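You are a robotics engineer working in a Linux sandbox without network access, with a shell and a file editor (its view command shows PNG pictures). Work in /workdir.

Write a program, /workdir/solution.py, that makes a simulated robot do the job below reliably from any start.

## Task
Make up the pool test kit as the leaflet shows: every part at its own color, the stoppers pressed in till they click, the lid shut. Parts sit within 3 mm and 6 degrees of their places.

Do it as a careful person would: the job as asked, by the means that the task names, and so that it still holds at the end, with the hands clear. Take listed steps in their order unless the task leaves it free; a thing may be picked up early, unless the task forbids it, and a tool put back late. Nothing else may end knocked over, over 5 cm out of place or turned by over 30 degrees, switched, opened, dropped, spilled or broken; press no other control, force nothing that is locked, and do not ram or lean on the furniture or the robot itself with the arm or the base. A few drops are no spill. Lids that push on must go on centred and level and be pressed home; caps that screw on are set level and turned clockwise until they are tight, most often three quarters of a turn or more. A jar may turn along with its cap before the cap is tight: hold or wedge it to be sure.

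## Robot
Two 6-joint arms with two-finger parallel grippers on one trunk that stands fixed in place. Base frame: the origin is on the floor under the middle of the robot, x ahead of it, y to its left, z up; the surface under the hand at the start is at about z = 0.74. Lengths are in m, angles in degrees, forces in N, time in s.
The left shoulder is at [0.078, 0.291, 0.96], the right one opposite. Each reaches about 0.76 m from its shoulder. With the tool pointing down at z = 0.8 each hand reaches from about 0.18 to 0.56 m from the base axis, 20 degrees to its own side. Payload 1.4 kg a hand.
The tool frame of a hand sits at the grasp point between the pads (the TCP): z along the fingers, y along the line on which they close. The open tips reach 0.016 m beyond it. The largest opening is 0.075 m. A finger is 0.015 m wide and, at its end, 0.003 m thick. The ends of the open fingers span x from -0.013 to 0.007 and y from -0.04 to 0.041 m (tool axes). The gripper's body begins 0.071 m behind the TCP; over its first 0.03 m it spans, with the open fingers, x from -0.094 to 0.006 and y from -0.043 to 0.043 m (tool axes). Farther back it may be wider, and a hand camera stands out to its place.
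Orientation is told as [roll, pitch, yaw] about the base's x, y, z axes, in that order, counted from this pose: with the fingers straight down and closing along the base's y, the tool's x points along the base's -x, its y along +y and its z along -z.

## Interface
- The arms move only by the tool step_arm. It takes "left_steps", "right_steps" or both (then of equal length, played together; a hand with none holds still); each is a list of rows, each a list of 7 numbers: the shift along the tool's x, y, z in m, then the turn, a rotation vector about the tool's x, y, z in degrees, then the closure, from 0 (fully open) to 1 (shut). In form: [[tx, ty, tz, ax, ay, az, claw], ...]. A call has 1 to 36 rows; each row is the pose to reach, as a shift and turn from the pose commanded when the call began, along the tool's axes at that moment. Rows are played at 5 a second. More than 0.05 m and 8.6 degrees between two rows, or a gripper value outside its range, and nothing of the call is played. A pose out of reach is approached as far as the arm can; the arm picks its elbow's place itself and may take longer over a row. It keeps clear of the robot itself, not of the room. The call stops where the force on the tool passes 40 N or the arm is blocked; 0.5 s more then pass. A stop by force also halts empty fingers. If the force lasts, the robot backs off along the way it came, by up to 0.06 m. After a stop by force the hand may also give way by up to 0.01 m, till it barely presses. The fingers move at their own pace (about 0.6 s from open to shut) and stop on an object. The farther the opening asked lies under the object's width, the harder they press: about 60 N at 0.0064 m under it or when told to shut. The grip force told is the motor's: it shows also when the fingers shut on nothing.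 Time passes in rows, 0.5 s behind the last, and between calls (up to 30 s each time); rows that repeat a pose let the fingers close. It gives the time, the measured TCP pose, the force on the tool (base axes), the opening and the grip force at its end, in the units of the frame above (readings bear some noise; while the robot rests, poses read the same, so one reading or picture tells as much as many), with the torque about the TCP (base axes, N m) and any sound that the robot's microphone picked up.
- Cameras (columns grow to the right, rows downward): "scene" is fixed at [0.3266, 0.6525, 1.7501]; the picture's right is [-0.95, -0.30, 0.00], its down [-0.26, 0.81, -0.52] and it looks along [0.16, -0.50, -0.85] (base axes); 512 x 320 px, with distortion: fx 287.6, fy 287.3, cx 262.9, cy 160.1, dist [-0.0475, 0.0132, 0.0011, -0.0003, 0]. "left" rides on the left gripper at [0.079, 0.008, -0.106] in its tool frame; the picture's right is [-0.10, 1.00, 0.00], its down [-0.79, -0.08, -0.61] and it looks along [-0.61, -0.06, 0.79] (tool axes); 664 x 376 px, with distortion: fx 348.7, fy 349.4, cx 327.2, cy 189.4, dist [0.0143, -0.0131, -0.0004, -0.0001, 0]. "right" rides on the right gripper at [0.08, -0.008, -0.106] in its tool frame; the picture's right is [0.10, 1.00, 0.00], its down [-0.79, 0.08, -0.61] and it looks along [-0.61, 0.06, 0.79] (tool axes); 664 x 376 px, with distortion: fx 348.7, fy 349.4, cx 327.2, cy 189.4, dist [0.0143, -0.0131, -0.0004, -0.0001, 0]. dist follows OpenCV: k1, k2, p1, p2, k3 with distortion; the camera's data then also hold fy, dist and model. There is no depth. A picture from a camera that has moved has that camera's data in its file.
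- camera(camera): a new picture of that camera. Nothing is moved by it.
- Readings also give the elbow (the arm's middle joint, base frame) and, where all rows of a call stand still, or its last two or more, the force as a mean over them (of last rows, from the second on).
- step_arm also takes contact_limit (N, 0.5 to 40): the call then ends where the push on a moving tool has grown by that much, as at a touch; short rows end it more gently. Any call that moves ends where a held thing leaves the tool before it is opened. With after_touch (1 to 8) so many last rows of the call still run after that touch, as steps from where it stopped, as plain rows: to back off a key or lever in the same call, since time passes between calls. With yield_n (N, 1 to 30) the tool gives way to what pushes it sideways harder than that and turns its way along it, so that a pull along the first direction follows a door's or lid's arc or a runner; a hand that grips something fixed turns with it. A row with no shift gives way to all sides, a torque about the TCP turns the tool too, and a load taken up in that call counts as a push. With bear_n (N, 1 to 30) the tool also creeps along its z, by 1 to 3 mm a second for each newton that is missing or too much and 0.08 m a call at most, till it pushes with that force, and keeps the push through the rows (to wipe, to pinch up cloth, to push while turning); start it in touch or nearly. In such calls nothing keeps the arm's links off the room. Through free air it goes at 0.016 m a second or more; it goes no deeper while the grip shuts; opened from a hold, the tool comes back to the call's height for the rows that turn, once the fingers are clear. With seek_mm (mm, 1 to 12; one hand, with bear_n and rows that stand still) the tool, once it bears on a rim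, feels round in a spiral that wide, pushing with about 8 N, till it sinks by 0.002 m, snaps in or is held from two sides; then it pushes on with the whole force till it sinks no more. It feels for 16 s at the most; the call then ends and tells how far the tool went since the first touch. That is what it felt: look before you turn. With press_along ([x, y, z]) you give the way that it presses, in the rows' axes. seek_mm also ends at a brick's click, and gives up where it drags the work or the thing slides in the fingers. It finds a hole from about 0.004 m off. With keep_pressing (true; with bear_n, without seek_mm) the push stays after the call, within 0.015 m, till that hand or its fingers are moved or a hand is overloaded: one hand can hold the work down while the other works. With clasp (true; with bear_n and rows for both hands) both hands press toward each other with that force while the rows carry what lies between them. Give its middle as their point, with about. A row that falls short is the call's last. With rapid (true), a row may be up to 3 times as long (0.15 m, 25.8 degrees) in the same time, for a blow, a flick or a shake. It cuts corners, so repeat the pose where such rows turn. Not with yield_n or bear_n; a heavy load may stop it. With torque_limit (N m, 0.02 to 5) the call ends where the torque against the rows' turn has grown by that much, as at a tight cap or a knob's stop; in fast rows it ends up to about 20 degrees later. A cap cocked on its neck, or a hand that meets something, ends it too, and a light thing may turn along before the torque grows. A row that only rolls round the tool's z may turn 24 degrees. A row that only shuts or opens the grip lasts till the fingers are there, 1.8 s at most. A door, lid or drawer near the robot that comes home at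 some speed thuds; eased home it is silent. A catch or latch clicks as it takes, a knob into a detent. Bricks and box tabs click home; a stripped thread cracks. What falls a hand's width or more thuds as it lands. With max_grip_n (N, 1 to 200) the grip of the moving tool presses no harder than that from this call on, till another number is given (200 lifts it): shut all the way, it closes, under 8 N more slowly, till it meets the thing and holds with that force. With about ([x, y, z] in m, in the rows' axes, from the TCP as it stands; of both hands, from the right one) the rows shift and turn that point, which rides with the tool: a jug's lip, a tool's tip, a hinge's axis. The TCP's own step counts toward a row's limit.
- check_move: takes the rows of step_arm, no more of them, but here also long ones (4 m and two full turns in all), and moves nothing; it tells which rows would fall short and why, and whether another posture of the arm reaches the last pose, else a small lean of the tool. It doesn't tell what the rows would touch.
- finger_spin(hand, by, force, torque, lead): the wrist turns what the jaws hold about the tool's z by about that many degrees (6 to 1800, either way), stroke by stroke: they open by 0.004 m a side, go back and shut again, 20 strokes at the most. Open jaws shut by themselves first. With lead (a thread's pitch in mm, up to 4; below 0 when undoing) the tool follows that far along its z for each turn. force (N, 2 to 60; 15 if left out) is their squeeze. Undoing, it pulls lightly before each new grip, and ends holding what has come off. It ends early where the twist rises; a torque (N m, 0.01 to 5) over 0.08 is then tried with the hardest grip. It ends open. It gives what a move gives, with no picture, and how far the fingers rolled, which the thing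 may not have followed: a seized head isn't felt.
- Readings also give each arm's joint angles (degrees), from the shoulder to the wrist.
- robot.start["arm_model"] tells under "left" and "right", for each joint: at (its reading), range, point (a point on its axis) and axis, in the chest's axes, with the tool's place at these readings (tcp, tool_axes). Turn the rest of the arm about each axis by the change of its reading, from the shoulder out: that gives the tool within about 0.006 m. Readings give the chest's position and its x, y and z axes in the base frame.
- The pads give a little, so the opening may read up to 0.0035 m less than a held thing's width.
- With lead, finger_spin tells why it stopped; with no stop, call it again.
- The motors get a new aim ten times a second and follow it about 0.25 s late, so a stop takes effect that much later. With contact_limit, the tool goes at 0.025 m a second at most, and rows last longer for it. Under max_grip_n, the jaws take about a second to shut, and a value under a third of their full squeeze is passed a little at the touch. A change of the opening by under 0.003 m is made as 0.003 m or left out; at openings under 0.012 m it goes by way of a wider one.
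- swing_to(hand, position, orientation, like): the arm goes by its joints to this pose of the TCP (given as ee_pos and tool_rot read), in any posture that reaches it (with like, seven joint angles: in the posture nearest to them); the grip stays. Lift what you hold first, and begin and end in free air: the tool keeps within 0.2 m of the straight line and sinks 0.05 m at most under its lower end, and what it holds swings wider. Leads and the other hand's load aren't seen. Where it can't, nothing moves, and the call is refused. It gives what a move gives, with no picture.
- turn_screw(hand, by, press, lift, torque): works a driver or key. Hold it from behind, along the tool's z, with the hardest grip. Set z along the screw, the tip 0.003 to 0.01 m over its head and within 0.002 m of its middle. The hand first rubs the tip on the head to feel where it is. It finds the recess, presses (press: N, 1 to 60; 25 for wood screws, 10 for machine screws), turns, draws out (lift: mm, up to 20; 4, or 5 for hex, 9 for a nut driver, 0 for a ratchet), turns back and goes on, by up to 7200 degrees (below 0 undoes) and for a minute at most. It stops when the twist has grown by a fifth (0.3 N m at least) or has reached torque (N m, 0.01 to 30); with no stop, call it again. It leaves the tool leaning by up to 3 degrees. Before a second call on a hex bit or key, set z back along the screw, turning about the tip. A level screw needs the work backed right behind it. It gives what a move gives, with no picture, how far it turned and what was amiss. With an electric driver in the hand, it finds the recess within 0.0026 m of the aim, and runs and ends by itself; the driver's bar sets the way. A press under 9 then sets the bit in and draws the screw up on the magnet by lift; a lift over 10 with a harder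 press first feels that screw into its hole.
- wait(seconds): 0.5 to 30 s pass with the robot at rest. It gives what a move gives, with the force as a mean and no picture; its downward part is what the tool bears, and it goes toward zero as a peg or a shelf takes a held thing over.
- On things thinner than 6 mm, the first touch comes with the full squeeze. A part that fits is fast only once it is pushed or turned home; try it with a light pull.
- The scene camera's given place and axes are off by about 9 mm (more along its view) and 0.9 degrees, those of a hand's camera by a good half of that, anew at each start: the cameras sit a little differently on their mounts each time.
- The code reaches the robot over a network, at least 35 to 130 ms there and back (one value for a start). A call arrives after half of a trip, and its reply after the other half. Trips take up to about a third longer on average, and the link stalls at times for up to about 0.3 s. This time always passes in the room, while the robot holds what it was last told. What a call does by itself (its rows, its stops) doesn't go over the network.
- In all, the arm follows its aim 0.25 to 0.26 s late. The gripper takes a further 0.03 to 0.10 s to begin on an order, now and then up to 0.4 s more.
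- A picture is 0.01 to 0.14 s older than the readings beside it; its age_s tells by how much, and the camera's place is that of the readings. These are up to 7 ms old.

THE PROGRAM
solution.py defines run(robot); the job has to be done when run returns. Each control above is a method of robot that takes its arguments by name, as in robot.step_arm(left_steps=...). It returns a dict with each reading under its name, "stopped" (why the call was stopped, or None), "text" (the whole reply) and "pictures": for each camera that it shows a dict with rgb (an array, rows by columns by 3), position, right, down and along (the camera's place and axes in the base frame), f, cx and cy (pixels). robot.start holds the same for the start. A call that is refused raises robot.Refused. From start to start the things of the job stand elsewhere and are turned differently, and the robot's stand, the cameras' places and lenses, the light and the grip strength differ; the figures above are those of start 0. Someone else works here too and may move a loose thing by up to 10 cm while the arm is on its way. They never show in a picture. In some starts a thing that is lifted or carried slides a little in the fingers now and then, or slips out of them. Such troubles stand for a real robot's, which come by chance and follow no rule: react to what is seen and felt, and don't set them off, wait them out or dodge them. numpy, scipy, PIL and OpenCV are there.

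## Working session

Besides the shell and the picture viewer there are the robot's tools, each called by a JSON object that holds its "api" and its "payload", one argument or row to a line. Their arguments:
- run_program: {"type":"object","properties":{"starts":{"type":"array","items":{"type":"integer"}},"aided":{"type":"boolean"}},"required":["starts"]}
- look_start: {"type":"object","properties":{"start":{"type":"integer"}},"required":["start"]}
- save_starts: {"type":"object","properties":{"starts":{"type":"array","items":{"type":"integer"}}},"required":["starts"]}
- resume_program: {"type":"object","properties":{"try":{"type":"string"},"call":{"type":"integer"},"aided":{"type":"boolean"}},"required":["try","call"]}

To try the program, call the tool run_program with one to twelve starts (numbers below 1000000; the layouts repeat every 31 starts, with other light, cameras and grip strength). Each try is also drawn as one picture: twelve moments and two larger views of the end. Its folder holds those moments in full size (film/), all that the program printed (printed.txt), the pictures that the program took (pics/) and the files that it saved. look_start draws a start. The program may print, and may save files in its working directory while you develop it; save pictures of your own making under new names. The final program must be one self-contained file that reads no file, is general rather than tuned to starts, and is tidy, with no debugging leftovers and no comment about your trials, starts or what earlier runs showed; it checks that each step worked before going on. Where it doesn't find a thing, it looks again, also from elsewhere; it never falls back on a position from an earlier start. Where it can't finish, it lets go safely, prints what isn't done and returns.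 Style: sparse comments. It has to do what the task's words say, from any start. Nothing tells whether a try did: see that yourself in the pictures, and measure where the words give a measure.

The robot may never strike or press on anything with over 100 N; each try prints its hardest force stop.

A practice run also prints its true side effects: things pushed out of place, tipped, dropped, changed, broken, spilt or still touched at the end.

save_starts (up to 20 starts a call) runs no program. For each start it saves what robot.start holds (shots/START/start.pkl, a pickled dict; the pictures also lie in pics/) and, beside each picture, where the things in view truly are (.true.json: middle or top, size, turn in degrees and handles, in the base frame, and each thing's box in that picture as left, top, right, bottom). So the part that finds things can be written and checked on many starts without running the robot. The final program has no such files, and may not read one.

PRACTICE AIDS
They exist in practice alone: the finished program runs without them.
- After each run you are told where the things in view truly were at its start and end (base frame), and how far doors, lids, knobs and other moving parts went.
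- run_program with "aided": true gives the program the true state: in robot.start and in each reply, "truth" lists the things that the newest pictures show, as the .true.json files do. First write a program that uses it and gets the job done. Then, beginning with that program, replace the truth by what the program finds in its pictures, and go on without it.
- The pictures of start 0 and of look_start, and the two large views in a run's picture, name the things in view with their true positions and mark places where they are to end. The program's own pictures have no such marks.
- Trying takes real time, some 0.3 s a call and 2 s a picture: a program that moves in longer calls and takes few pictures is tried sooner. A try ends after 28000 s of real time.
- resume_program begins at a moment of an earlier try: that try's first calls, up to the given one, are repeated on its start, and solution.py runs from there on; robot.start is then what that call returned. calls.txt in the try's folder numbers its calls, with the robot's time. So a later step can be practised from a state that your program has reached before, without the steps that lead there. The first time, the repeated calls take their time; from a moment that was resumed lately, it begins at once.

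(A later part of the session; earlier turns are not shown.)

```bash
cd /workdir && cat src/g_survey.py src/h_plan.py
```

```text
# ---------------------------------------------------------------- the bench and how to look at it

SURVEYED = np.array([(x, y, TABLE + 0.035) for x in np.arange(0.18, 0.83, 0.04) for y in np.arange(-0.58, 0.61, 0.04)])


class Bench:
    def __init__(self, robot):
        self.arms = [Arm(robot, name) for name in ('left', 'right')]
        self.case, self.lid, self.free_depth = None, LID_OPEN, 0.24
        self.pictures = []
        self.random = np.random.default_rng(1)

    def other(self, arm):
        return self.arms[arm is self.arms[0]]

    def leaflet_space(self):
        """The back of the table, where the leaflet stands."""
        return solid(self.case, (self.free_depth, -0.08, 0), (0.6, 0.7, 0.32))

    def fixed_solids(self, arm, other_parked=False):
        other = self.other(arm)
        solids = arm_solids(other, home(other) if other_parked else other.joints)
        if self.case is None:
            return solids + [solid(shift(z=TABLE), (0.38, -1, 0), (1, 1, 0.21))]
        return solids + case_solids(self.case) + lid_solids(self.case, self.lid) + [self.leaflet_space()]

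    def move(self, arm, goal):
        """Goes to these readings, over the heads of the things on the table."""
        if not np.isfinite(goal).all():
            raise Trouble(f'out of the {arm.name} arm\'s reach')
        arm.case_seen = None
        arm.follow(route(arm, goal, [[CROSSBAR], self.fixed_solids(arm), [table_solid(THINGS_TOP - 0.015)]], self.random))
        if np.linalg.norm(arm.miss(arm.tool(goal))) > 0.012:
            debug('missed', arm.miss(arm.tool(goal)) * 1e3, np.degrees(goal), extras(arm.reply))

    def park(self, arm):
        if travel(arm.joints, home(arm)) > 0.1:
            self.move(arm, home(arm))

    def look(self, arm):
        self.pictures.append(arm.look())
        return self.pictures[-1]

    def views(self, arm, target, nearest, farthest, count=700, solids=()):
        """Joint readings and camera poses from which `target` shows in the free part of the picture."""
        def between(low, high):
            return self.random.uniform(low, high, count)
        offset = target - shoulder(arm.side)
        axes = tool_axes(np.arctan2(offset[1], offset[0]) + between(-1.6, 1.6), between(-0.6, 0.9), between(-0.3, 0.3))
        sight = unit(np.c_[between(-0.25, 0.25), between(-0.3, -0.12), np.ones(count)]) @ arm.lens[:3, :3].T
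        local = arm.lens[:3, 3] + between(nearest, farthest)[:, None] * sight
        joints = arm.joints_for(pose(axes, target - np.einsum('nij,nj->ni', axes, local)))
        joints = joints[(strain(joints) < 1) & (joint_margin(joints) > rad(5)) & (abs(arm.tool(joints)[:, 1, 3]) < 0.6)]
        solids = [*solids, *self.fixed_solids(arm, not solids), table_solid(THINGS_TOP)]
        joints = joints[room_for(arm, joints, 0.0, solids) > 0.025]
        return joints, arm.tool(joints) @ arm.lens

    def screens(self):
        """The big things that can stand in a camera's way."""
        x, y = CASE_HALF
        return [solid(lid_frame(self.case, self.lid), (-LID_LENGTH, -y, 0), (0, y, LID_DEPTH)), KEEP_OUT[0]]

    def first_look(self):
        for arm in self.arms:
            arm.set_gap(0)
            self.park(arm)
        for x, y in itertools.product((0.42, 0.3, 0.55), (0.1, -0.1, 0.3, -0.3)):
            arm, target = self.arms[y < 0], np.array([x, y, TABLE])
            joints, cameras = self.views(arm, target, 0.35, 0.45)
            if len(joints):
                self.park(self.other(arm))
                self.move(arm, joints[np.argmin(travel(arm.joints, joints))])
                fit = find_case(self.look(arm))
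                if fit:
                    self.case = standing(*fit.pose[:2, 3], yaw_of(fit.pose))
                    return
        raise Stuck('the case was not found')

    def coverage(self, arm, cameras, points, sharp, screens):
        """How well each point (columns) shows from each camera pose (rows) of this arm, its fingers shut."""
        sample_picture = next(p for p in self.pictures if p.arm is arm)
        local = apply(inv(cameras), points)
        shown = sample_picture.shows(sample_picture.project(local, np.eye(4)))
        shown &= unhidden(cameras[:, None, :3, 3], points, screens or self.screens())
        return shown * np.minimum(sharp / np.linalg.norm(local, axis=-1), 1) ** 2

    def survey(self, points, pictures=(), sharp=0.42, most=12, screens=None):
        """Takes pictures until every point has been seen well from two directions."""
        def directions(cameras):
            return unit(cameras[:, None, :3, 3] - points).astype(np.float32)

        options = []
        for arm in self.arms:
            targets = points[self.random.permutation(len(points))[:12]]
            found = [self.views(arm, target, 0.6 * sharp, 0.5, 1800 // len(targets)) for target in targets]
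            joints, cameras = (np.concatenate(column)[::2] for column in zip(*found))
            if len(joints):
                options.append([arm, joints, self.coverage(arm, cameras, points, sharp, screens), directions(cameras)])
        need, plan = np.full(len(points), 2.0), []

        def note(quality, direction):
            need[:] = np.maximum(need - quality, 0)
            for option in options:
                novelty = np.minimum(np.linalg.norm(option[3] - direction, axis=-1) / 0.4, 1)
                option[2] = option[2] * (1 - quality * (1 - novelty))

        for picture in pictures:
            camera = picture.camera[None]
            note(0.5 * self.coverage(picture.arm, camera, points, sharp, screens)[0], directions(camera)[0])
        while options and len(plan) < most:
            gains = [(np.minimum(option[2], need) * need).sum(1) for option in options]
            k = np.argmax([gain.max() for gain in gains])
            if gains[k].max() < 0.02 * len(points):
                break
            arm, joints, quality, direction = (options[k][0], *(column[gains[k].argmax()] for column in options[k][1:]))
            plan.append((arm, joints))
            note(quality, direction)
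        debug('survey', len(plan), (need > 0.5).mean(), (need > 1.2).mean())
        return [picture for arm in self.arms for picture in self.tour(arm, [q for a, q in plan if a is arm])]

    def tour(self, arm, views, claw=1.0):
        pictures = []
        if views:
            self.park(self.other(arm))
            arm.claw = claw
        while views:
            with contextlib.suppress(Trouble):
                self.move(arm, views.pop(np.argmin(travel(arm.joints, np.array(views)))))
            pictures.append(self.look(arm))
        return pictures

    def calibrate(self):
        sightings, fingers = [], {}
        wells = apply(self.case, np.array([well_centre(name) for name in ('teal', 'red', 'yellow', 'pink')]))
        for arm in self.arms:
            joints, cameras = self.views(arm, wells.mean(0), 0.22, 0.42, 3000)
            offsets = cameras[:, :3, 3] - wells.mean(0)
            joints = joints[unhidden(cameras[:, None, :3, 3], wells, self.screens()).all(1) & (unit(offsets)[:, 2] > 0.62)]
            chosen = [joints[np.argmin(travel(joints, np.median(joints, 0)))]]
            while len(chosen) < 9:
                chosen.append(joints[np.argmax(np.min([np.linalg.norm(joints - q, axis=1) for q in chosen], 0))])
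            pictures = self.tour(arm, chosen[:1]) + self.tour(arm, chosen[1:], 0.0)
            fingers[arm] = fit_fingers(pictures)
            for picture in pictures:
                fit = find_case(picture)
                if fit:
                    sightings.append((picture, inv(fit.pose) @ picture.camera, fit.information))
            debug(arm.name, len(joints), len(sightings))
        self.case, result = calibrate(self.arms, sightings, self.case, fingers)
        debug('cost', result.cost, len(result.fun))
        for picture in self.pictures:
            picture.locate()
        self.balance_colours()

    def balance_colours(self):
        plate = apply(self.case, np.array([(0.028, y, PLATE) for y in (-0.091, -0.043, 0.003, 0.049, 0.095)]))
        for arm in self.arms:
            seen = [(p, p.project(plate)) for p in self.pictures if p.arm is arm and unit(p.eye - plate[2])[2] > 0.55]
            colours = np.concatenate([sample(p.rgb, pixels)[p.shows(pixels)] for p, pixels in seen])
            arm.balance = (200 / np.median(colours, 0)).astype(np.float32)


# ---------------------------------------------------------------- choosing grips

PAD = np.array([-0.002, 0.0, 0.008])
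TILTS, ODD_TILTS = np.arange(-50, 71, 5), np.r_[-180:-50:10, 80:180:10]
CARRY = THINGS_TOP + 0.005


class Grip:
    """A way to hold a part: the tool's pose in the part's frame."""

    def __init__(self, tool, width, cost=0.0):
        self.tool, self.width, self.cost = tool, width, cost


def grips_for(part, holds, fallen=False):
    """All grips at these holds. A fallen part is also taken from any side, and with the very tips."""
    grips = []
    for (yaw, point, width, cost), tilt in itertools.product(holds, np.r_[TILTS, ODD_TILTS] if fallen else TILTS):
        tool = pose(tool_axes(rad(yaw), rad(tilt)), point) @ shift(*-PAD)
        spheres, cost = hand_spheres(width + 0.012), cost + min(max(0, 15 - tilt) / 15 + max(0, tilt - 30) / 20, 4.5)
        if clearance(apply(tool, spheres[:, :3]), spheres[:, 3], part.solids(np.eye(4))) < 0.002 * (width > 0) - 0.001:
            continue
        if -55 < tilt < 75 or part.round or abs(yaw) == 90:
            grips.append(Grip(tool, width, cost))
        down = np.sign(tilt) * np.array([np.cos(rad(yaw)), np.sin(rad(yaw)), 0])
        beyond = (apply(tool, spheres[:, :3]) @ down + spheres[:, 3]).max() - part.half[1] + 0.0015
        across = abs(abs(tilt) - 90) <= 50 if part.round else abs(abs(tilt) - 90) <= 30 and abs(yaw) == 90
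        if fallen and across and 0 < beyond < 0.015:
            grips.append(Grip(shift(*-beyond * down) @ tool, width, cost + 1))
    return grips


def laden_ways(tools, bottom, depth):
    """Ways to leave with the part, as costs and world shifts: straight up, or also back or ahead."""
    rise = max(TABLE + CARRY - bottom, depth + 0.025, 0.04)
    free = max(depth + 0.01, 0.35 * rise)
    ways = [(0.0, [(0, 0), (0, 0.25 * rise), (0, 0.6 * rise), (0, rise)]),
            (0.5, [(0, 0), (0, free), (0.015, 0.6 * free + 0.4 * rise), (0.04, rise)])]
    if not depth:
        ways += [(1.5, [(0, 0), (0.03, 0.007), (0.07, 0.012), (0.1, rise)])]
    back = np.cross(UP, tools[:, :3, 1])
    ways += [(cost + 0.3, [(-b, u) for b, u in way]) for cost, way in ways[1:]]
    return [(cost, np.stack([b * back + u * UP for b, u in way], 1)) for cost, way in ways]


def empty_ways(tools):
    """Ways for the open hand to leave, ending where its camera sees the part well."""
    out, back = -tools[:, :3, 2], np.cross(UP, tools[:, :3, 1])
    spheres = hand_spheres(0.04)
    lowest = (apply(tools, spheres[:, :3])[..., 2] - spheres[:, 3]).min(1) + 0.085 * out[:, 2]
    rise = np.maximum(TABLE + CARRY - lowest, 0)[:, None]
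    end = 0.085 * out + rise * (UP + 0.5 * back)
    return [(0.0, np.stack([0 * out, 0.025 * out, 0.055 * out, end], 1)),
            (0.5, np.stack([0 * out, 0 * out + 0.025 * UP, end * (0.3 + 0.6 * UP), end], 1))]


class Reach:
    """An arm's way to a grip: the tool's pose, the fingers' opening, and the shifts that lead away from it."""

    def __init__(self, cost=np.inf, tool=None, opening=0.0, empty=None, laden=None):
        self.cost, self.tool, self.opening, self.empty, self.laden = cost, tool, opening, empty, laden
        self.drop, self.lid_lowered = 0.0, False


def cheapest(arm, tools, ways, gaps, solids, wanted):
    """For each tool pose the cost, the shifts and the opening of its best way out."""
    costs, chosen, openings = np.full(len(tools), np.inf), np.zeros((len(tools), 4, 3)), np.zeros(len(tools))
    for extra, shifts in ways:
        joints = arm.joints_for(pose(position=shifts) @ tools[:, None])
        effort = extra + 0.2 * strain(joints).max(1)
        for gap, penalty in gaps:
            keep = np.flatnonzero(effort + penalty < costs)
            if len(keep):
                room = room_for(arm, joints[keep], gap, solids).min(1)
                cost = effort[keep] + penalty + np.where(room > 0.0005, 4 * np.maximum(0, 1 - room / wanted) ** 2, np.inf)
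                better = keep[cost < costs[keep]]
                costs[keep] = np.minimum(cost, costs[keep])
                chosen[better], openings[better] = shifts[better], gap
    return costs, chosen, openings


def reaches(arm, part, frame, grips, solids, socket=(), depth=0.0, taking=True, skew=(0, 0, 0)):
    """The best Reach for each grip on the part at `frame`, where it is sunk `depth` deep in the `socket` solids.

    With a skew, a turn in the part's axes, the hand comes at an angle and the shutting fingers turn the part.
    """
    spins = np.array([standing(0, 0, a, 0) for a in (np.arange(0, 2 * np.pi, rad(10)) if part.round else [0])])
    owner = np.repeat(np.arange(len(grips)), len(spins))
    in_part = np.array([grip.tool for grip in grips])[owner]
    tools = frame @ np.tile(spins, (len(grips), 1, 1)) @ in_part
    tools[:, :3, :3] = turn(frame[:3, :3] @ rad(skew)) @ tools[:, :3, :3]
    widths = np.array([grip.width for grip in grips])[owner]
    joints = arm.joints_for(tools)
    costs = 0.6 * strain(joints) + 0.3 * abs(joints[:, 5])
    for failed in arm.shunned:
        apart = tools - failed
        costs += 1.5 * (np.linalg.norm(apart[:, :3, 3], axis=1) < 0.05) * (np.linalg.norm(apart[:, :3, :3], axis=(1, 2)) < 0.6)
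    usable = np.flatnonzero(np.isfinite(costs) & (abs(tools[:, 2, 1]) < 0.3) & (tools[:, 2, 2] < -0.2))
    best, body = [Reach() for _ in grips], part.spheres()
    around = [*solids, *socket, table_solid()]
    wanted, askew = 0.012 if taking else 0.006, any(skew)
    for width in set(widths[usable]):
        mine = usable[widths[usable] == width]
        mine = mine[room_for(arm, joints[mine], width + 0.006, around) > 0.0005]
        if not len(mine):
            continue
        gaps = [(width + 0.024, 0), (width + 0.012, 1)] if taking else [(width + 0.01, 0), (width + 0.006, 0.5)]
        if askew:
            gaps = [(0.074, 0), (width + 0.026, 0.3), (width + 0.016, 0.6)]
        coming, empty, openings = cheapest(arm, tools[mine], empty_ways(tools[mine]), gaps,
                                           around + part.solids(frame) * askew, wanted)
        centres = apply(tools[mine] @ inv(in_part[mine]), body[:, :3])[:, None]
        ways = [(np.where(clearance(centres + shifts[:, int(not askew):, None], body[:, 3], solids).min(1) > 0.001,
                          cost, np.inf), shifts)
                for cost, shifts in laden_ways(tools[mine], (centres[..., 2] - body[:, 3]).min(), depth)]
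        going, laden, _ = cheapest(arm, tools[mine], ways, [(width, 0)], around, wanted)
        for k, cost, *rest in zip(mine, costs[mine] + coming + going, openings, empty, laden):
            if cost < best[owner[k]].cost:
                best[owner[k]] = Reach(cost, tools[k], *rest)
    return best


def costs_of(options):
    return np.array([option.cost for option in options])


def better_of(first, second, extra, **marks):
    """Grip by grip the cheaper Reach, where those of `second` cost `extra` more and carry the marks."""
    for reach in second:
        vars(reach).update(marks, cost=reach.cost + extra)
    return [min(pair, key=lambda reach: reach.cost) for pair in zip(first, second)]


def tab_tool(case, angle, tilt):
    """The tool's pose for pinching the lid's tab across its width, so that the tab can swivel in the fingers."""
    return pose(tool_axes(yaw_of(case), tilt), apply(lid_frame(case, angle), TAB_PINCH)) @ shift(z=-0.01)


def lid_path(arm, case, angles, solids):
    """Tool poses that lead the lid through as many of these angles as the arm can, and their cost."""
    tilts, totals, tools = rad(np.arange(10, 71, 5)), [], []
    for angle in angles:
        tools.append(tab_tool(case, angle, tilts))
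        away = [shift(z=z) @ tools[-1] if totals else tools[-1] @ shift(z=-z) for z in (0, 0.03, 0.07)]
        joints = arm.joints_for(np.array(away[:2] if angle > rad(25) and totals else away))
        room = room_for(arm, np.nan_to_num(joints), 0.066, solids + lid_solids(case, angle)[:-1])
        cost = np.where(room > 0.001, strain(joints) + np.maximum(0, 1 - room / 0.012), np.inf).max(0)
        cost = cost + abs(tilts - rad(45))
        if totals:
            before = np.pad(totals[-1], 1, constant_values=np.inf)
            cost = cost + np.min([before[:-2] + 0.3, before[1:-1], before[2:] + 0.3], 0)
        if not np.isfinite(cost.min()):
            break
        totals.append(cost)
    path, near = [], np.ones(len(tilts), bool)
    for total, choices in reversed(list(zip(totals, tools))):
        k = np.where(near, total, np.inf).argmin()
        path.insert(0, choices[k])
        near = abs(np.arange(len(tilts)) - k) <= 1
    return path, totals[-1].min() / len(totals) if totals else np.inf
```

```bash
cd /workdir && cat src/i_job.py src/j_sight.py
```

```text
# ---------------------------------------------------------------- finding the parts

SEARCH_ORDER = ('yellow', 'orange', 'red', 'purple', 'blue', 'green', 'pink', 'black', 'brown', 'rack', 'block',
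                'tube', 'white', 'teal stopper', 'yellow stopper', 'red stopper')
SURE, LIKELY = 0.68, 0.5


class Scene(Bench):
    """Where the parts are."""

    def __init__(self, robot):
        super().__init__(robot)
        self.parts = make_parts()
        self.rack = Rack(self.parts)

    def things(self, *without):
        return [piece for part in (*self.parts.values(), self.rack)
                if part.pose is not None and not part.lost and part not in without for piece in part.solids(part.pose)]

    def base_of(self, part):
        return part.host.pose if part.host else self.case

    def seat_of(self, part):
        return self.base_of(part) @ part.seat

    def set_case(self, frame):
        frame = standing(*frame[:2, 3], yaw_of(frame))
        for part in self.parts.values():
            if part.sunk:
                part.pose = frame @ inv(self.case) @ part.pose
        self.case = frame

    def note(self, thing, frame):
        thing.pose, thing.lost = frame, False
        if thing is self.rack:
            for part, place in self.rack.members.items():
                self.note(part, frame @ place)
        if frame[1, 3] > self.case[1, 3] - 0.12:
            self.free_depth = max(self.free_depth, apply(inv(self.case), frame[:3, 3])[0] + 0.055)

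    def searcher(self, pictures, middle=None, radius=1.0):
        low, high = np.array([0.12, -0.66]), np.array([0.88, 0.66])
        if middle is not None:
            low, high = np.maximum(low, middle[:2] - radius), np.minimum(high, middle[:2] + radius)
        return Search(pictures, low, high, self.screens() + [case_box(self.case)])

    def opaque(self, *without):
        return self.screens() + [case_box(self.case)] + self.things(self.parts['block'], self.parts['tube'], *without)

    def candidates(self, search, thing, lying=False):
        own = [thing, *self.rack.members] if thing is self.rack else [thing]
        taken, search.screens = self.things(*own) + [case_box(self.case)], self.opaque(*own)
        found = search.find(thing, taken)
        if lying and thing is not self.rack:
            found += [(share - 0.05, frame) for share, frame in search.find(thing, taken, True)]
        doubtful = [self.leaflet_space()]
        found = [(share + thing.faint - 0.1 * (clearance(frame[None, :3, 3], 0.01, doubtful) < 0), frame) for share, frame in found]
        return sorted(found, key=lambda result: -result[0])

    def look_around(self, middle, radius, most):
        grid = np.linspace(-radius, radius, 7)
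        points = np.array([(middle[0] + x, middle[1] + y, TABLE + 0.035) for x in grid for y in grid])
        return self.survey(points[clearance(points[:, None], 0.0, [case_box(self.case)]) > 0], sharp=0.28, most=most)

    def pin_down(self, thing, found, earlier=None):
        """Takes the best candidate if it is beyond doubt, or else the one that a closer look bears out.

        With the earlier pictures of a thing that has been lost, it may also be lying.
        """
        debug(' candidates', thing.name, [f'{s:.2f} {f[0,3]:.3f},{f[1,3]:.3f} {lean_of(f):.0f}' for s, f in found[:3]])
        if found and found[0][0] > SURE and all(
                share < found[0][0] - 0.12 or np.all(np.linalg.norm((frame - found[0][1])[:3, 2:], axis=0) < (0.5, 0.03))
                for share, frame in found[1:]):
            self.note(thing, found[0][1])
            return
        closer = []
        for share, frame in found[:3]:
            if share > max(0.25, found[0][0] - 0.25) and not any(share > SURE for share, _ in closer):
                middle = apply(frame, thing.height / 2 * UP)
                pictures = self.look_around(middle, 0.02, 3)
                if pictures:
                    closer += self.candidates(self.searcher(pictures + (earlier or []), middle, 0.11), thing, bool(earlier))[:1]
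        debug(' closer', [f'{s:.2f} {f[0,3]:.3f},{f[1,3]:.3f} {lean_of(f):.0f}' for s, f in closer])
        share, frame = max(closer + found[:1], key=lambda result: result[0], default=(0, None))
        if share > LIKELY:
            self.note(thing, frame)

    def find_parts(self):
        self.survey(SURVEYED, self.pictures)
        search = self.searcher(self.pictures[:])
        things = [self.parts.get(name, self.rack) for name in SEARCH_ORDER]
        for thing in things:
            self.pin_down(thing, self.candidates(search, thing))
        for thing in things:
            if thing.lost:
                self.find_again(thing)

    def find_again(self, part):
        """Looks near where the part was last, then ever farther."""
        thing = self.rack if part in self.rack.members else part
        thing.lost, thing.sunk, pictures = True, False, []
        for radius in (1.0, 1.0) if thing.pose is None else (0.12, 0.25, 1.0):
            if radius < 1:
                middle = apply(thing.pose, thing.height / 2 * UP)
                pictures += self.look_around(middle, radius, 6)
                search = self.searcher(pictures, middle, radius + 0.1)
            else:
                pictures += self.survey(SURVEYED)
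                search = self.searcher(pictures)
            self.pin_down(thing, self.candidates(search, thing, True), pictures)
            if not thing.lost:
                part.sought = True
                return
        raise Stuck(f'the {thing.name} was not found')

    def mark_work_area(self):
        """Notes the stretch of the table, in the case's frame, that the kit takes up at first."""
        points = [apply(inv(self.case) @ part.pose, part.spheres()[:, :3])[:, :2] for part in self.parts.values()]
        points = np.concatenate([*points, [CASE_HALF, -CASE_HALF]])
        self.work_area = np.array([points.min(0) - 0.015, points.max(0) + 0.015])

    def free_places(self, part, stance, count):
        """Clear and handy poses in the work area for the part to rest in: between the arms, near it, then well spread."""
        cells = np.array([(x, y, TABLE) for x in np.arange(0.2, 0.6, 0.02) for y in np.arange(-0.5, 0.5, 0.02)])
        reach = np.min([np.linalg.norm((cells - shoulder(arm.side))[:, :2], axis=1) for arm in self.arms], 0)
        body = part.spheres()
        points = cells[:, None] + apply(stance, body[:, :3])
        flat = apply(inv(self.case), points)[..., :2]
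        usable = ((flat > self.work_area[0]) & (flat < self.work_area[1])).all((1, 2)) & (reach > 0.2) & (reach < 0.46)
        shadow = solid(self.case, (*-CASE_HALF, 0), (0.5, CASE_HALF[1], RIM))
        room = clearance(points[usable], body[:, 3] + 0.01, self.things(part) + [shadow]) + 0.01
        cells = cells[usable][room > max(0.7 * room.max(initial=0), 0.012)]
        if not len(cells):
            return []
        spots = [cells[np.argmin(np.linalg.norm(cells[:, :2] - near, axis=1))] for near in ((0.3, 0), part.pose[:2, 3])]
        while len(spots) < min(count, len(cells)):
            spots.append(cells[np.argmax(np.min([np.linalg.norm(cells - spot, axis=1) for spot in spots], 0))])
        return [shift(*spot) @ stance for spot in spots]


# ---------------------------------------------------------------- planning

EASY, RELAY_COST, LID_COST = 6.0, 4.0, 5.0
LID_ANGLES = rad(np.r_[110:-1:-5, -2])
LOWERED_STEPS = 18


class Planner(Scene):
    def surroundings(self, arm, part, lid=LID_OPEN, other_joints=None):
        other = self.other(arm)
        return (self.things(part, part.host, self.rack) + [CROSSBAR, self.leaflet_space()]
                + lid_solids(self.case, lid) + arm_solids(other, home(other) if other_joints is None else other_joints))

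    def socket(self, part):
        return case_solids(self.case) + (part.host.solids(part.host.pose) if part.host else [])

    def table_reaches(self, arm, part, frame, grips, solids, skew=(0, 0, 0)):
        rack = self.rack.solids(self.rack.pose)
        if part.sunk:
            return reaches(arm, part, frame, grips, solids + rack, self.socket(part), part.depth)
        solids = solids + self.socket(part)
        if part in self.rack.members:
            return reaches(arm, part, frame, grips, solids, rack, self.rack.height)
        return reaches(arm, part, frame, grips, solids + rack, skew=skew)

    def pick_reaches(self, part, grips):
        """Each arm's Reach for each grip; where the open lid is in the way, the other arm holds it lowered."""
        def with_solids(arm, solids):
            found = self.table_reaches(arm, part, part.pose, grips, solids)
            for skew in part.skews if costs_of(found).min() > 2 and lean_of(part.pose) < 0.3 and not part.sunk else ():
                found = better_of(found, self.table_reaches(arm, part, part.pose, grips, solids, skew),
                                  2 + abs(skew[0]) / 4 + abs(skew[2]) / 12)
            return found

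        found = [with_solids(arm, self.surroundings(arm, part)) for arm in self.arms]
        if min((costs_of(mine) + costs_of(grips)).min() for mine in found) > LID_COST:
            for k, arm in enumerate(self.arms):
                other = self.other(arm)
                path, _ = self.way_for_lid(other, LID_ANGLES[:LOWERED_STEPS])
                if len(path) > LOWERED_STEPS / 2:
                    solids = self.surroundings(arm, part, LID_ANGLES[len(path) - 1], other.joints_for(path[-1]))
                    found[k] = better_of(found[k], with_solids(arm, solids), LID_COST, lid_lowered=True)
        return found[0] + found[1]

    def seat_reaches(self, arm, part, grips, wanted):
        solids = self.surroundings(arm, part) + self.rack.solids(self.rack.pose)
        found = np.array([Reach() for _ in grips])
        for drop, cost in part.drops:
            chosen = np.flatnonzero(wanted & (costs_of(found) > cost))
            if len(chosen):
                raised = reaches(arm, part, shift(z=drop) @ self.seat_of(part), [grips[k] for k in chosen], solids,
                                 self.socket(part), part.depth - drop, False)
                found[chosen] = better_of(found[chosen], raised, cost, drop=drop)
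        return found

    def way_for_lid(self, arm, angles):
        other = self.other(arm)
        solids = self.things() + wall_solids(self.case) + arm_solids(other, home(other)) + [CROSSBAR, table_solid()]
        return lid_path(arm, self.case, angles, solids)

    def first_hop(self, part, grips, entry):
        """Chooses among all arms and grips, which cost `entry` to get, and where to bring the part with it.

        Where no grip suits the seat, the part is first stood on the table and gripped anew.
        Gives the choice's index, the Reach for letting go, and whether that is at the seat.
        """
        def at_seat(wanted):
            return [reach for arm, mine in zip(self.arms, wanted.reshape(2, -1))
                    for reach in self.seat_reaches(arm, part, grips, mine)]

        own, least = np.tile(costs_of(grips), 2), entry.min()
        stations = [at_seat(entry + own < least + EASY)]
        onward = costs_of(stations[0])[None]
        for lying in (False, True):
            if (entry + own + onward).min() > least + (30 if lying else EASY):
                if not lying:
                    stations = [at_seat(np.isfinite(own))]
                for stance in part.stances(30)[lying] if lying or part.stands else ():
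                    for frame in self.free_places(part, stance, 9 if part.round and not lying else 5):
                        stations.append([reach for arm in self.arms for reach in self.table_reaches(
                            arm, part, frame, grips, self.surroundings(arm, part))])
                costs = onward = np.array([costs_of(station) for station in stations])
                rest = np.r_[0, np.full(len(costs) - 1, np.inf)]
                for _ in range(4):
                    onward = costs + rest[:, None]
                    rest[1:] = RELAY_COST + (costs[1:] + own + onward.min(0)).min(1)
        totals = entry + own + onward
        station, choice = np.unravel_index(totals.argmin(), totals.shape)
        debug(' plan', totals.min(), 'entry', entry[choice], 'own', own[choice], 'station', station, len(stations))
        if not np.isfinite(totals.min()):
            part.lost = True
            raise Trouble('no grip brings it to its place')
        return choice, stations[station][choice], station == 0


# ---------------------------------------------------------------- measuring at close range

# How well a part's pose in the tool is known: across the pads, along them, and along them once it may have slid.
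PINNED, FRESH, LOOSE = sigmas((0, 0.7, 0), (0.6, 0, 0.8)), sigmas((1.5, 0, 1.5), (0, 1, 0)), sigmas((3, 0, 3), (0, 5, 0))
PICTURE_ERROR = covariance(sigmas(0.3, 0.15))


def unspun(part, frame, like):
    """A round part's turn about its axis means nothing, so it is kept as it was."""
    return frame @ standing(0, 0, -yaw_of(inv(like) @ frame) * part.round, 0)


class Gauge(Planner):
    """Measures parts on the table, in the fingers and in their seats.

    A hand's own camera hardly sees how a part swings between its fingers, so the other hand may watch from the side.
    """

    def __init__(self, robot):
        super().__init__(robot)
        self.carrier = self.watcher = self.held = self.gripped = None

    def sight(self, picture, part, prior, solids):
        """Fits a part that rests near `prior`."""
        lean = 2.3 if part in self.rack.members or part.sunk else 0.3
        middle = shift(*apply(prior, part.height / 2 * UP * (lean_of(prior) > 0.5)))
        fit, _ = fit_along(picture, part, prior, spread_at(sigmas((6, 6, 1.5), (lean, lean, 6)), inv(middle) @ prior), solids)
        draw('see', picture, [fit])
        debug(' seen', fit.share, fit.hits, six_of(inv(prior) @ fit.pose) * 1e3)
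        return unspun(part, fit.pose, prior), fit

    def sight_any_way_up(self, picture, part, prior, solids):
        """A stopper looks much alike however it rests, so where it fits poorly its other stances are tried."""
        seen, fit = self.sight(picture, part, prior, solids)
        if part.clicks and not part.sunk and 0.15 < fit.share < 0.6:
            place = shift(*apply(seen, part.height / 2 * UP)[:2], TABLE)
            others = [self.sight(picture, part, place @ stance, solids) for stance in itertools.chain(*part.stances(20))]
            best = max(others, key=lambda other: other[1].hits * other[1].share)
            if best[1].share > 0.6 and best[1].hits * best[1].share > 1.4 * fit.hits * fit.share:
                return best
        return seen, fit

    def fit_slid(self, picture, part, tool, solids, hidden):
        """The best fit among the ways in which the part may have slid in the fingers of `tool`."""
        starts = [shift(*-slid * tool[2, :3]) @ pose(turn([0, swing, 0])) @ self.held
                  for slid in (0, 0.007, 0.014) for swing in rad([0, 12, -12, 25, -25])]
        fits = [fit_part(picture, part, tool @ held, spread_at(PINNED + LOOSE, held), solids, WIDE_AND_NARROW[:1], hidden)
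                for held in starts]
        return max(fits, key=lambda fit: fit.hits * fit.share)

    def measure_held(self, picture, part):
        """Corrects the part's pose in the fingers; tells whether it may have slid."""
        held, doubt = self.gripped
        hidden, solids = np.zeros_like(picture.hand), self.socket(part)
        fit, slip = fit_along(picture, part, picture.tool @ held, doubt + spread_at(PINNED, held) + PICTURE_ERROR, solids, hidden)
        self.gripped = held @ slip, doubt
        debug(' held', fit.share, fit.hits, fit.swell, six_of(inv(picture.tool @ held) @ fit.pose) * 1e3, true_of(part))
        self.held = unspun(part, inv(picture.tool) @ fit.pose, held) if fit.share > 0.25 else held
        draw('held', picture, [fit])
        if self.watcher or part.snug or fit.share > 0.55:
            return False
        other = self.fit_slid(picture, part, picture.tool, solids, hidden)
        return fit.hits < 10 or other.share > 1.3 * fit.share + 0.08

    def sight_case(self, picture, solids):
        """Notes where the rings put the case for this arm as it stands; tells whether they were found."""
        arm = picture.arm
        prior, doubt = arm.case_seen = arm.case_seen or (self.case, covariance(sigmas(4, 0.6)))
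        rings = fit_case(picture, prior, doubt + play_covariance(picture, prior), solids, WIDE_AND_NARROW)
        debug(' case', arm.name, rings.share, rings.hits, six_of(inv(self.case) @ rings.pose) * 1e3)
        draw('case', picture, [rings])
        if rings.hits > 15 and rings.share > 0.55:
            arm.case_seen = rings.pose, rings.covariance
            change = six_of(inv(self.case) @ rings.pose)
            if rings.hits > 60 and (np.linalg.norm(change[:2]) > 0.005 or abs(change[5]) > rad(1.2)):
                self.set_case(rings.pose)
        steepness = unit(picture.eye - apply(prior, PLATE * UP))[2]
        return rings.share > min(0.4, 0.8 * steepness) or rings.tried < 40

    def sight_seat(self, picture, part, frame):
        """The part's seat as this picture shows it, while the part is at `frame`."""
        base = picture.arm.case_seen[0]
        if part.host:
            base = base @ part.host.seat
            host = fit_part(picture, part.host, base, sigmas((0.7, 0.7, 0.3), (0.25, 0.25, 0.4)),
                            part.solids(frame) + self.things(part, part.host) + case_solids(self.case))
            debug(' host', host.share, host.hits, six_of(inv(base) @ host.pose) * 1e3)
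            draw('host', picture, [host])
            if host.share > 0.4:
                base = unspun(part.host, host.pose, base)
        return base @ part.seat

    def post_watcher(self, arm, part, tools):
        """Brings the other camera to where it sees across the fingers, which will take these poses."""
        other = self.other(arm)
        points = apply(self.seat_of(part), np.outer(part.depth + np.array([0.006, part.height / 2, part.height]), UP))
        swept = [piece for joints in arm.joints_for(np.array(tools)) for piece in arm_solids(arm, joints)]
        joints, cameras = self.views(other, points[1], 0.15, 0.36, 3000, swept)
        rays = cameras[:, :3, 3] - points[1]
        shown = unhidden(cameras[:, None, :3, 3], points, self.opaque(part)).mean(1)
        merit = abs(unit(rays) @ tools[0][:3, 1]) * shown ** 2 * np.minimum(0.22 / np.linalg.norm(rays, axis=1), 1)
        apart = link_points(other, joints)[:, :, None] - np.array([frame[:3, 3] for frame, _, _ in swept])
        merit *= np.clip(np.linalg.norm(apart, axis=-1).min((1, 2)) / 0.19, 0, 1) ** 2
        for k in np.argsort(0.04 * travel(other.joints, joints) - merit)[:3]:
            try:
                other.claw = 1.0
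                self.move(other, joints[k])
            except Trouble:
                continue
            debug(' watcher', merit[k], shown[k], rays[k])
            self.watcher = other
            return

    def watch(self, part, frame):
        """The watcher's picture, without what the other hand hides."""
        picture, arm = self.watcher.look(), self.other(self.watcher)
        picture.paint(picture.hand, hand_pieces(arm.gap), arm.tool(), 4)
        self.sight_case(picture, part.solids(frame) + self.things(part))
        return picture

    def measure_from_side(self, part):
        arm = self.carrier
        picture = self.watch(part, arm.tool() @ self.held)
        (own_case, own_doubt), (case, doubt) = arm.case_seen, self.watcher.case_seen
        tool = case @ inv(own_case) @ arm.tool()
        self.held = self.gripped[0]
        prior, solids = tool @ self.held, self.opaque(part)
        loose, own_doubt = spread_at(LOOSE, self.held), spread_at(own_doubt, inv(case) @ prior)
        doubt = loose + spread_at(PINNED, self.held) + own_doubt + spread_at(doubt, inv(case) @ prior) + PICTURE_ERROR
        fit, _ = fit_along(picture, part, prior, doubt, solids)
        if fit.share < 0.55:
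            fit = max(fit, self.fit_slid(picture, part, tool, solids, None), key=lambda fit: fit.hits * fit.share)
        seen = six_of(inv(prior) @ unspun(part, fit.pose, prior))
        debug(' side', fit.share, fit.hits, fit.swell, seen * 1e3)
        draw('side', picture, [fit])
        if fit.share > 0.45 and fit.hits > 8:
            gain = inv(doubt + inv(fit.information))
            frame = arm.tool() @ self.held
            arm.case_seen = frame @ step(-own_doubt @ gain @ seen) @ inv(frame) @ own_case, arm.case_seen[1]
            self.gripped = self.held @ step(loose @ gain @ seen), loose - loose @ gain @ loose

    def tab_shows(self, angle):
        """Looks from either side whether the lid stands at this angle."""
        place = lid_frame(self.case, angle) @ Tab.place
        for arm in self.arms:
            joints, cameras = self.views(arm, place[:3, 3], 0.2, 0.4, 2000)
            rays = unit(cameras[:, :3, 3] - place[:3, 3]) @ self.case[:3, :3]
            wanted = unit(np.array([-np.sin(angle), arm.side, 1]))
            for picture in self.tour(arm, list(joints[np.argsort(-rays @ wanted)[:1]])):
                fit = fit_part(picture, Tab('tab'), place, sigmas(4, 1))
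                debug(' tab', angle, fit.share, fit.hits, six_of(inv(place) @ fit.pose) * 1e3, true_of(self.parts['stirrer']))
                draw('lid', picture, [fit])
                if fit.share > 0.5 and fit.hits > 15 and np.linalg.norm((fit.pose - place)[:3, 3]) < 0.012:
                    return True
        return False

    def seating(self, arm, part):
        """The part's pose in its seat's frame as the hands see it now, or None if it is not seen there."""
        pictures = [self.watch(part, part.pose)] if self.watcher else []
        pictures.append(arm.look())
        if not self.sight_case(pictures[-1], self.things()):
            return None
        return self.fit_in_seat(part, pictures, [self.sight_seat(picture, part, part.pose) for picture in pictures])

    def inspect(self, part):
        """The same, from views chosen for it."""
        points = apply(self.seat_of(part), np.outer(np.linspace(0.55, 1, 4) * part.height, UP))
        pictures, seats = self.survey(points, sharp=0.19, most=3, screens=self.opaque(part)), []
        for picture in pictures:
            picture.arm.case_seen = None
            self.sight_case(picture, self.things())
            seats.append(self.sight_seat(picture, part, part.pose))
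        return self.fit_in_seat(part, pictures, seats)

    def fit_in_seat(self, part, pictures, seats):
        solids = self.opaque(part) + self.socket(part)

        def fit_from(offset):
            doubt, fits = covariance(sigmas((1.2, 1.2, 4), (3, 3, 3) if part.snug else 1)), []
            for picture, seat in zip(pictures, seats):
                fits.append(fit_part(picture, part, seat @ offset, doubt, solids))
                if fits[-1].share > 0.3:
                    offset, doubt = inv(seat) @ fits[-1].pose, fits[-1].covariance + 2 * PICTURE_ERROR
            return (sum(fit.hits for fit in fits) + 3) / (sum(fit.tried for fit in fits) + 5), offset, fits

        share, offset, fits = fit_from(np.eye(4))
        if share < 0.55:
            lean, rise = (0.4, 0.004) if part.clicks else (0.1, 0.0)
            starts = [shift(z=z) for z in (0.007, 0.014, part.depth)] + [
                step([0, 0, rise, lean * np.cos(a), lean * np.sin(a), 0]) for a in rad(np.arange(0, 360, 60)) if part.snug]
            best = max(map(fit_from, starts), key=lambda result: result[0])
            if best[0] > share + 0.15:
                share, offset, fits = best
        for picture, fit in zip(pictures, fits):
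            draw('done' + picture.arm.name, picture, [fit])
        debug(' done', share, [(fit.hits, fit.tried) for fit in fits], six_of(offset) * 1e3, true_of(part))
        return unspun(part, offset, np.eye(4)) if share > 0.3 and sum(fit.hits for fit in fits) > 3 else None
```

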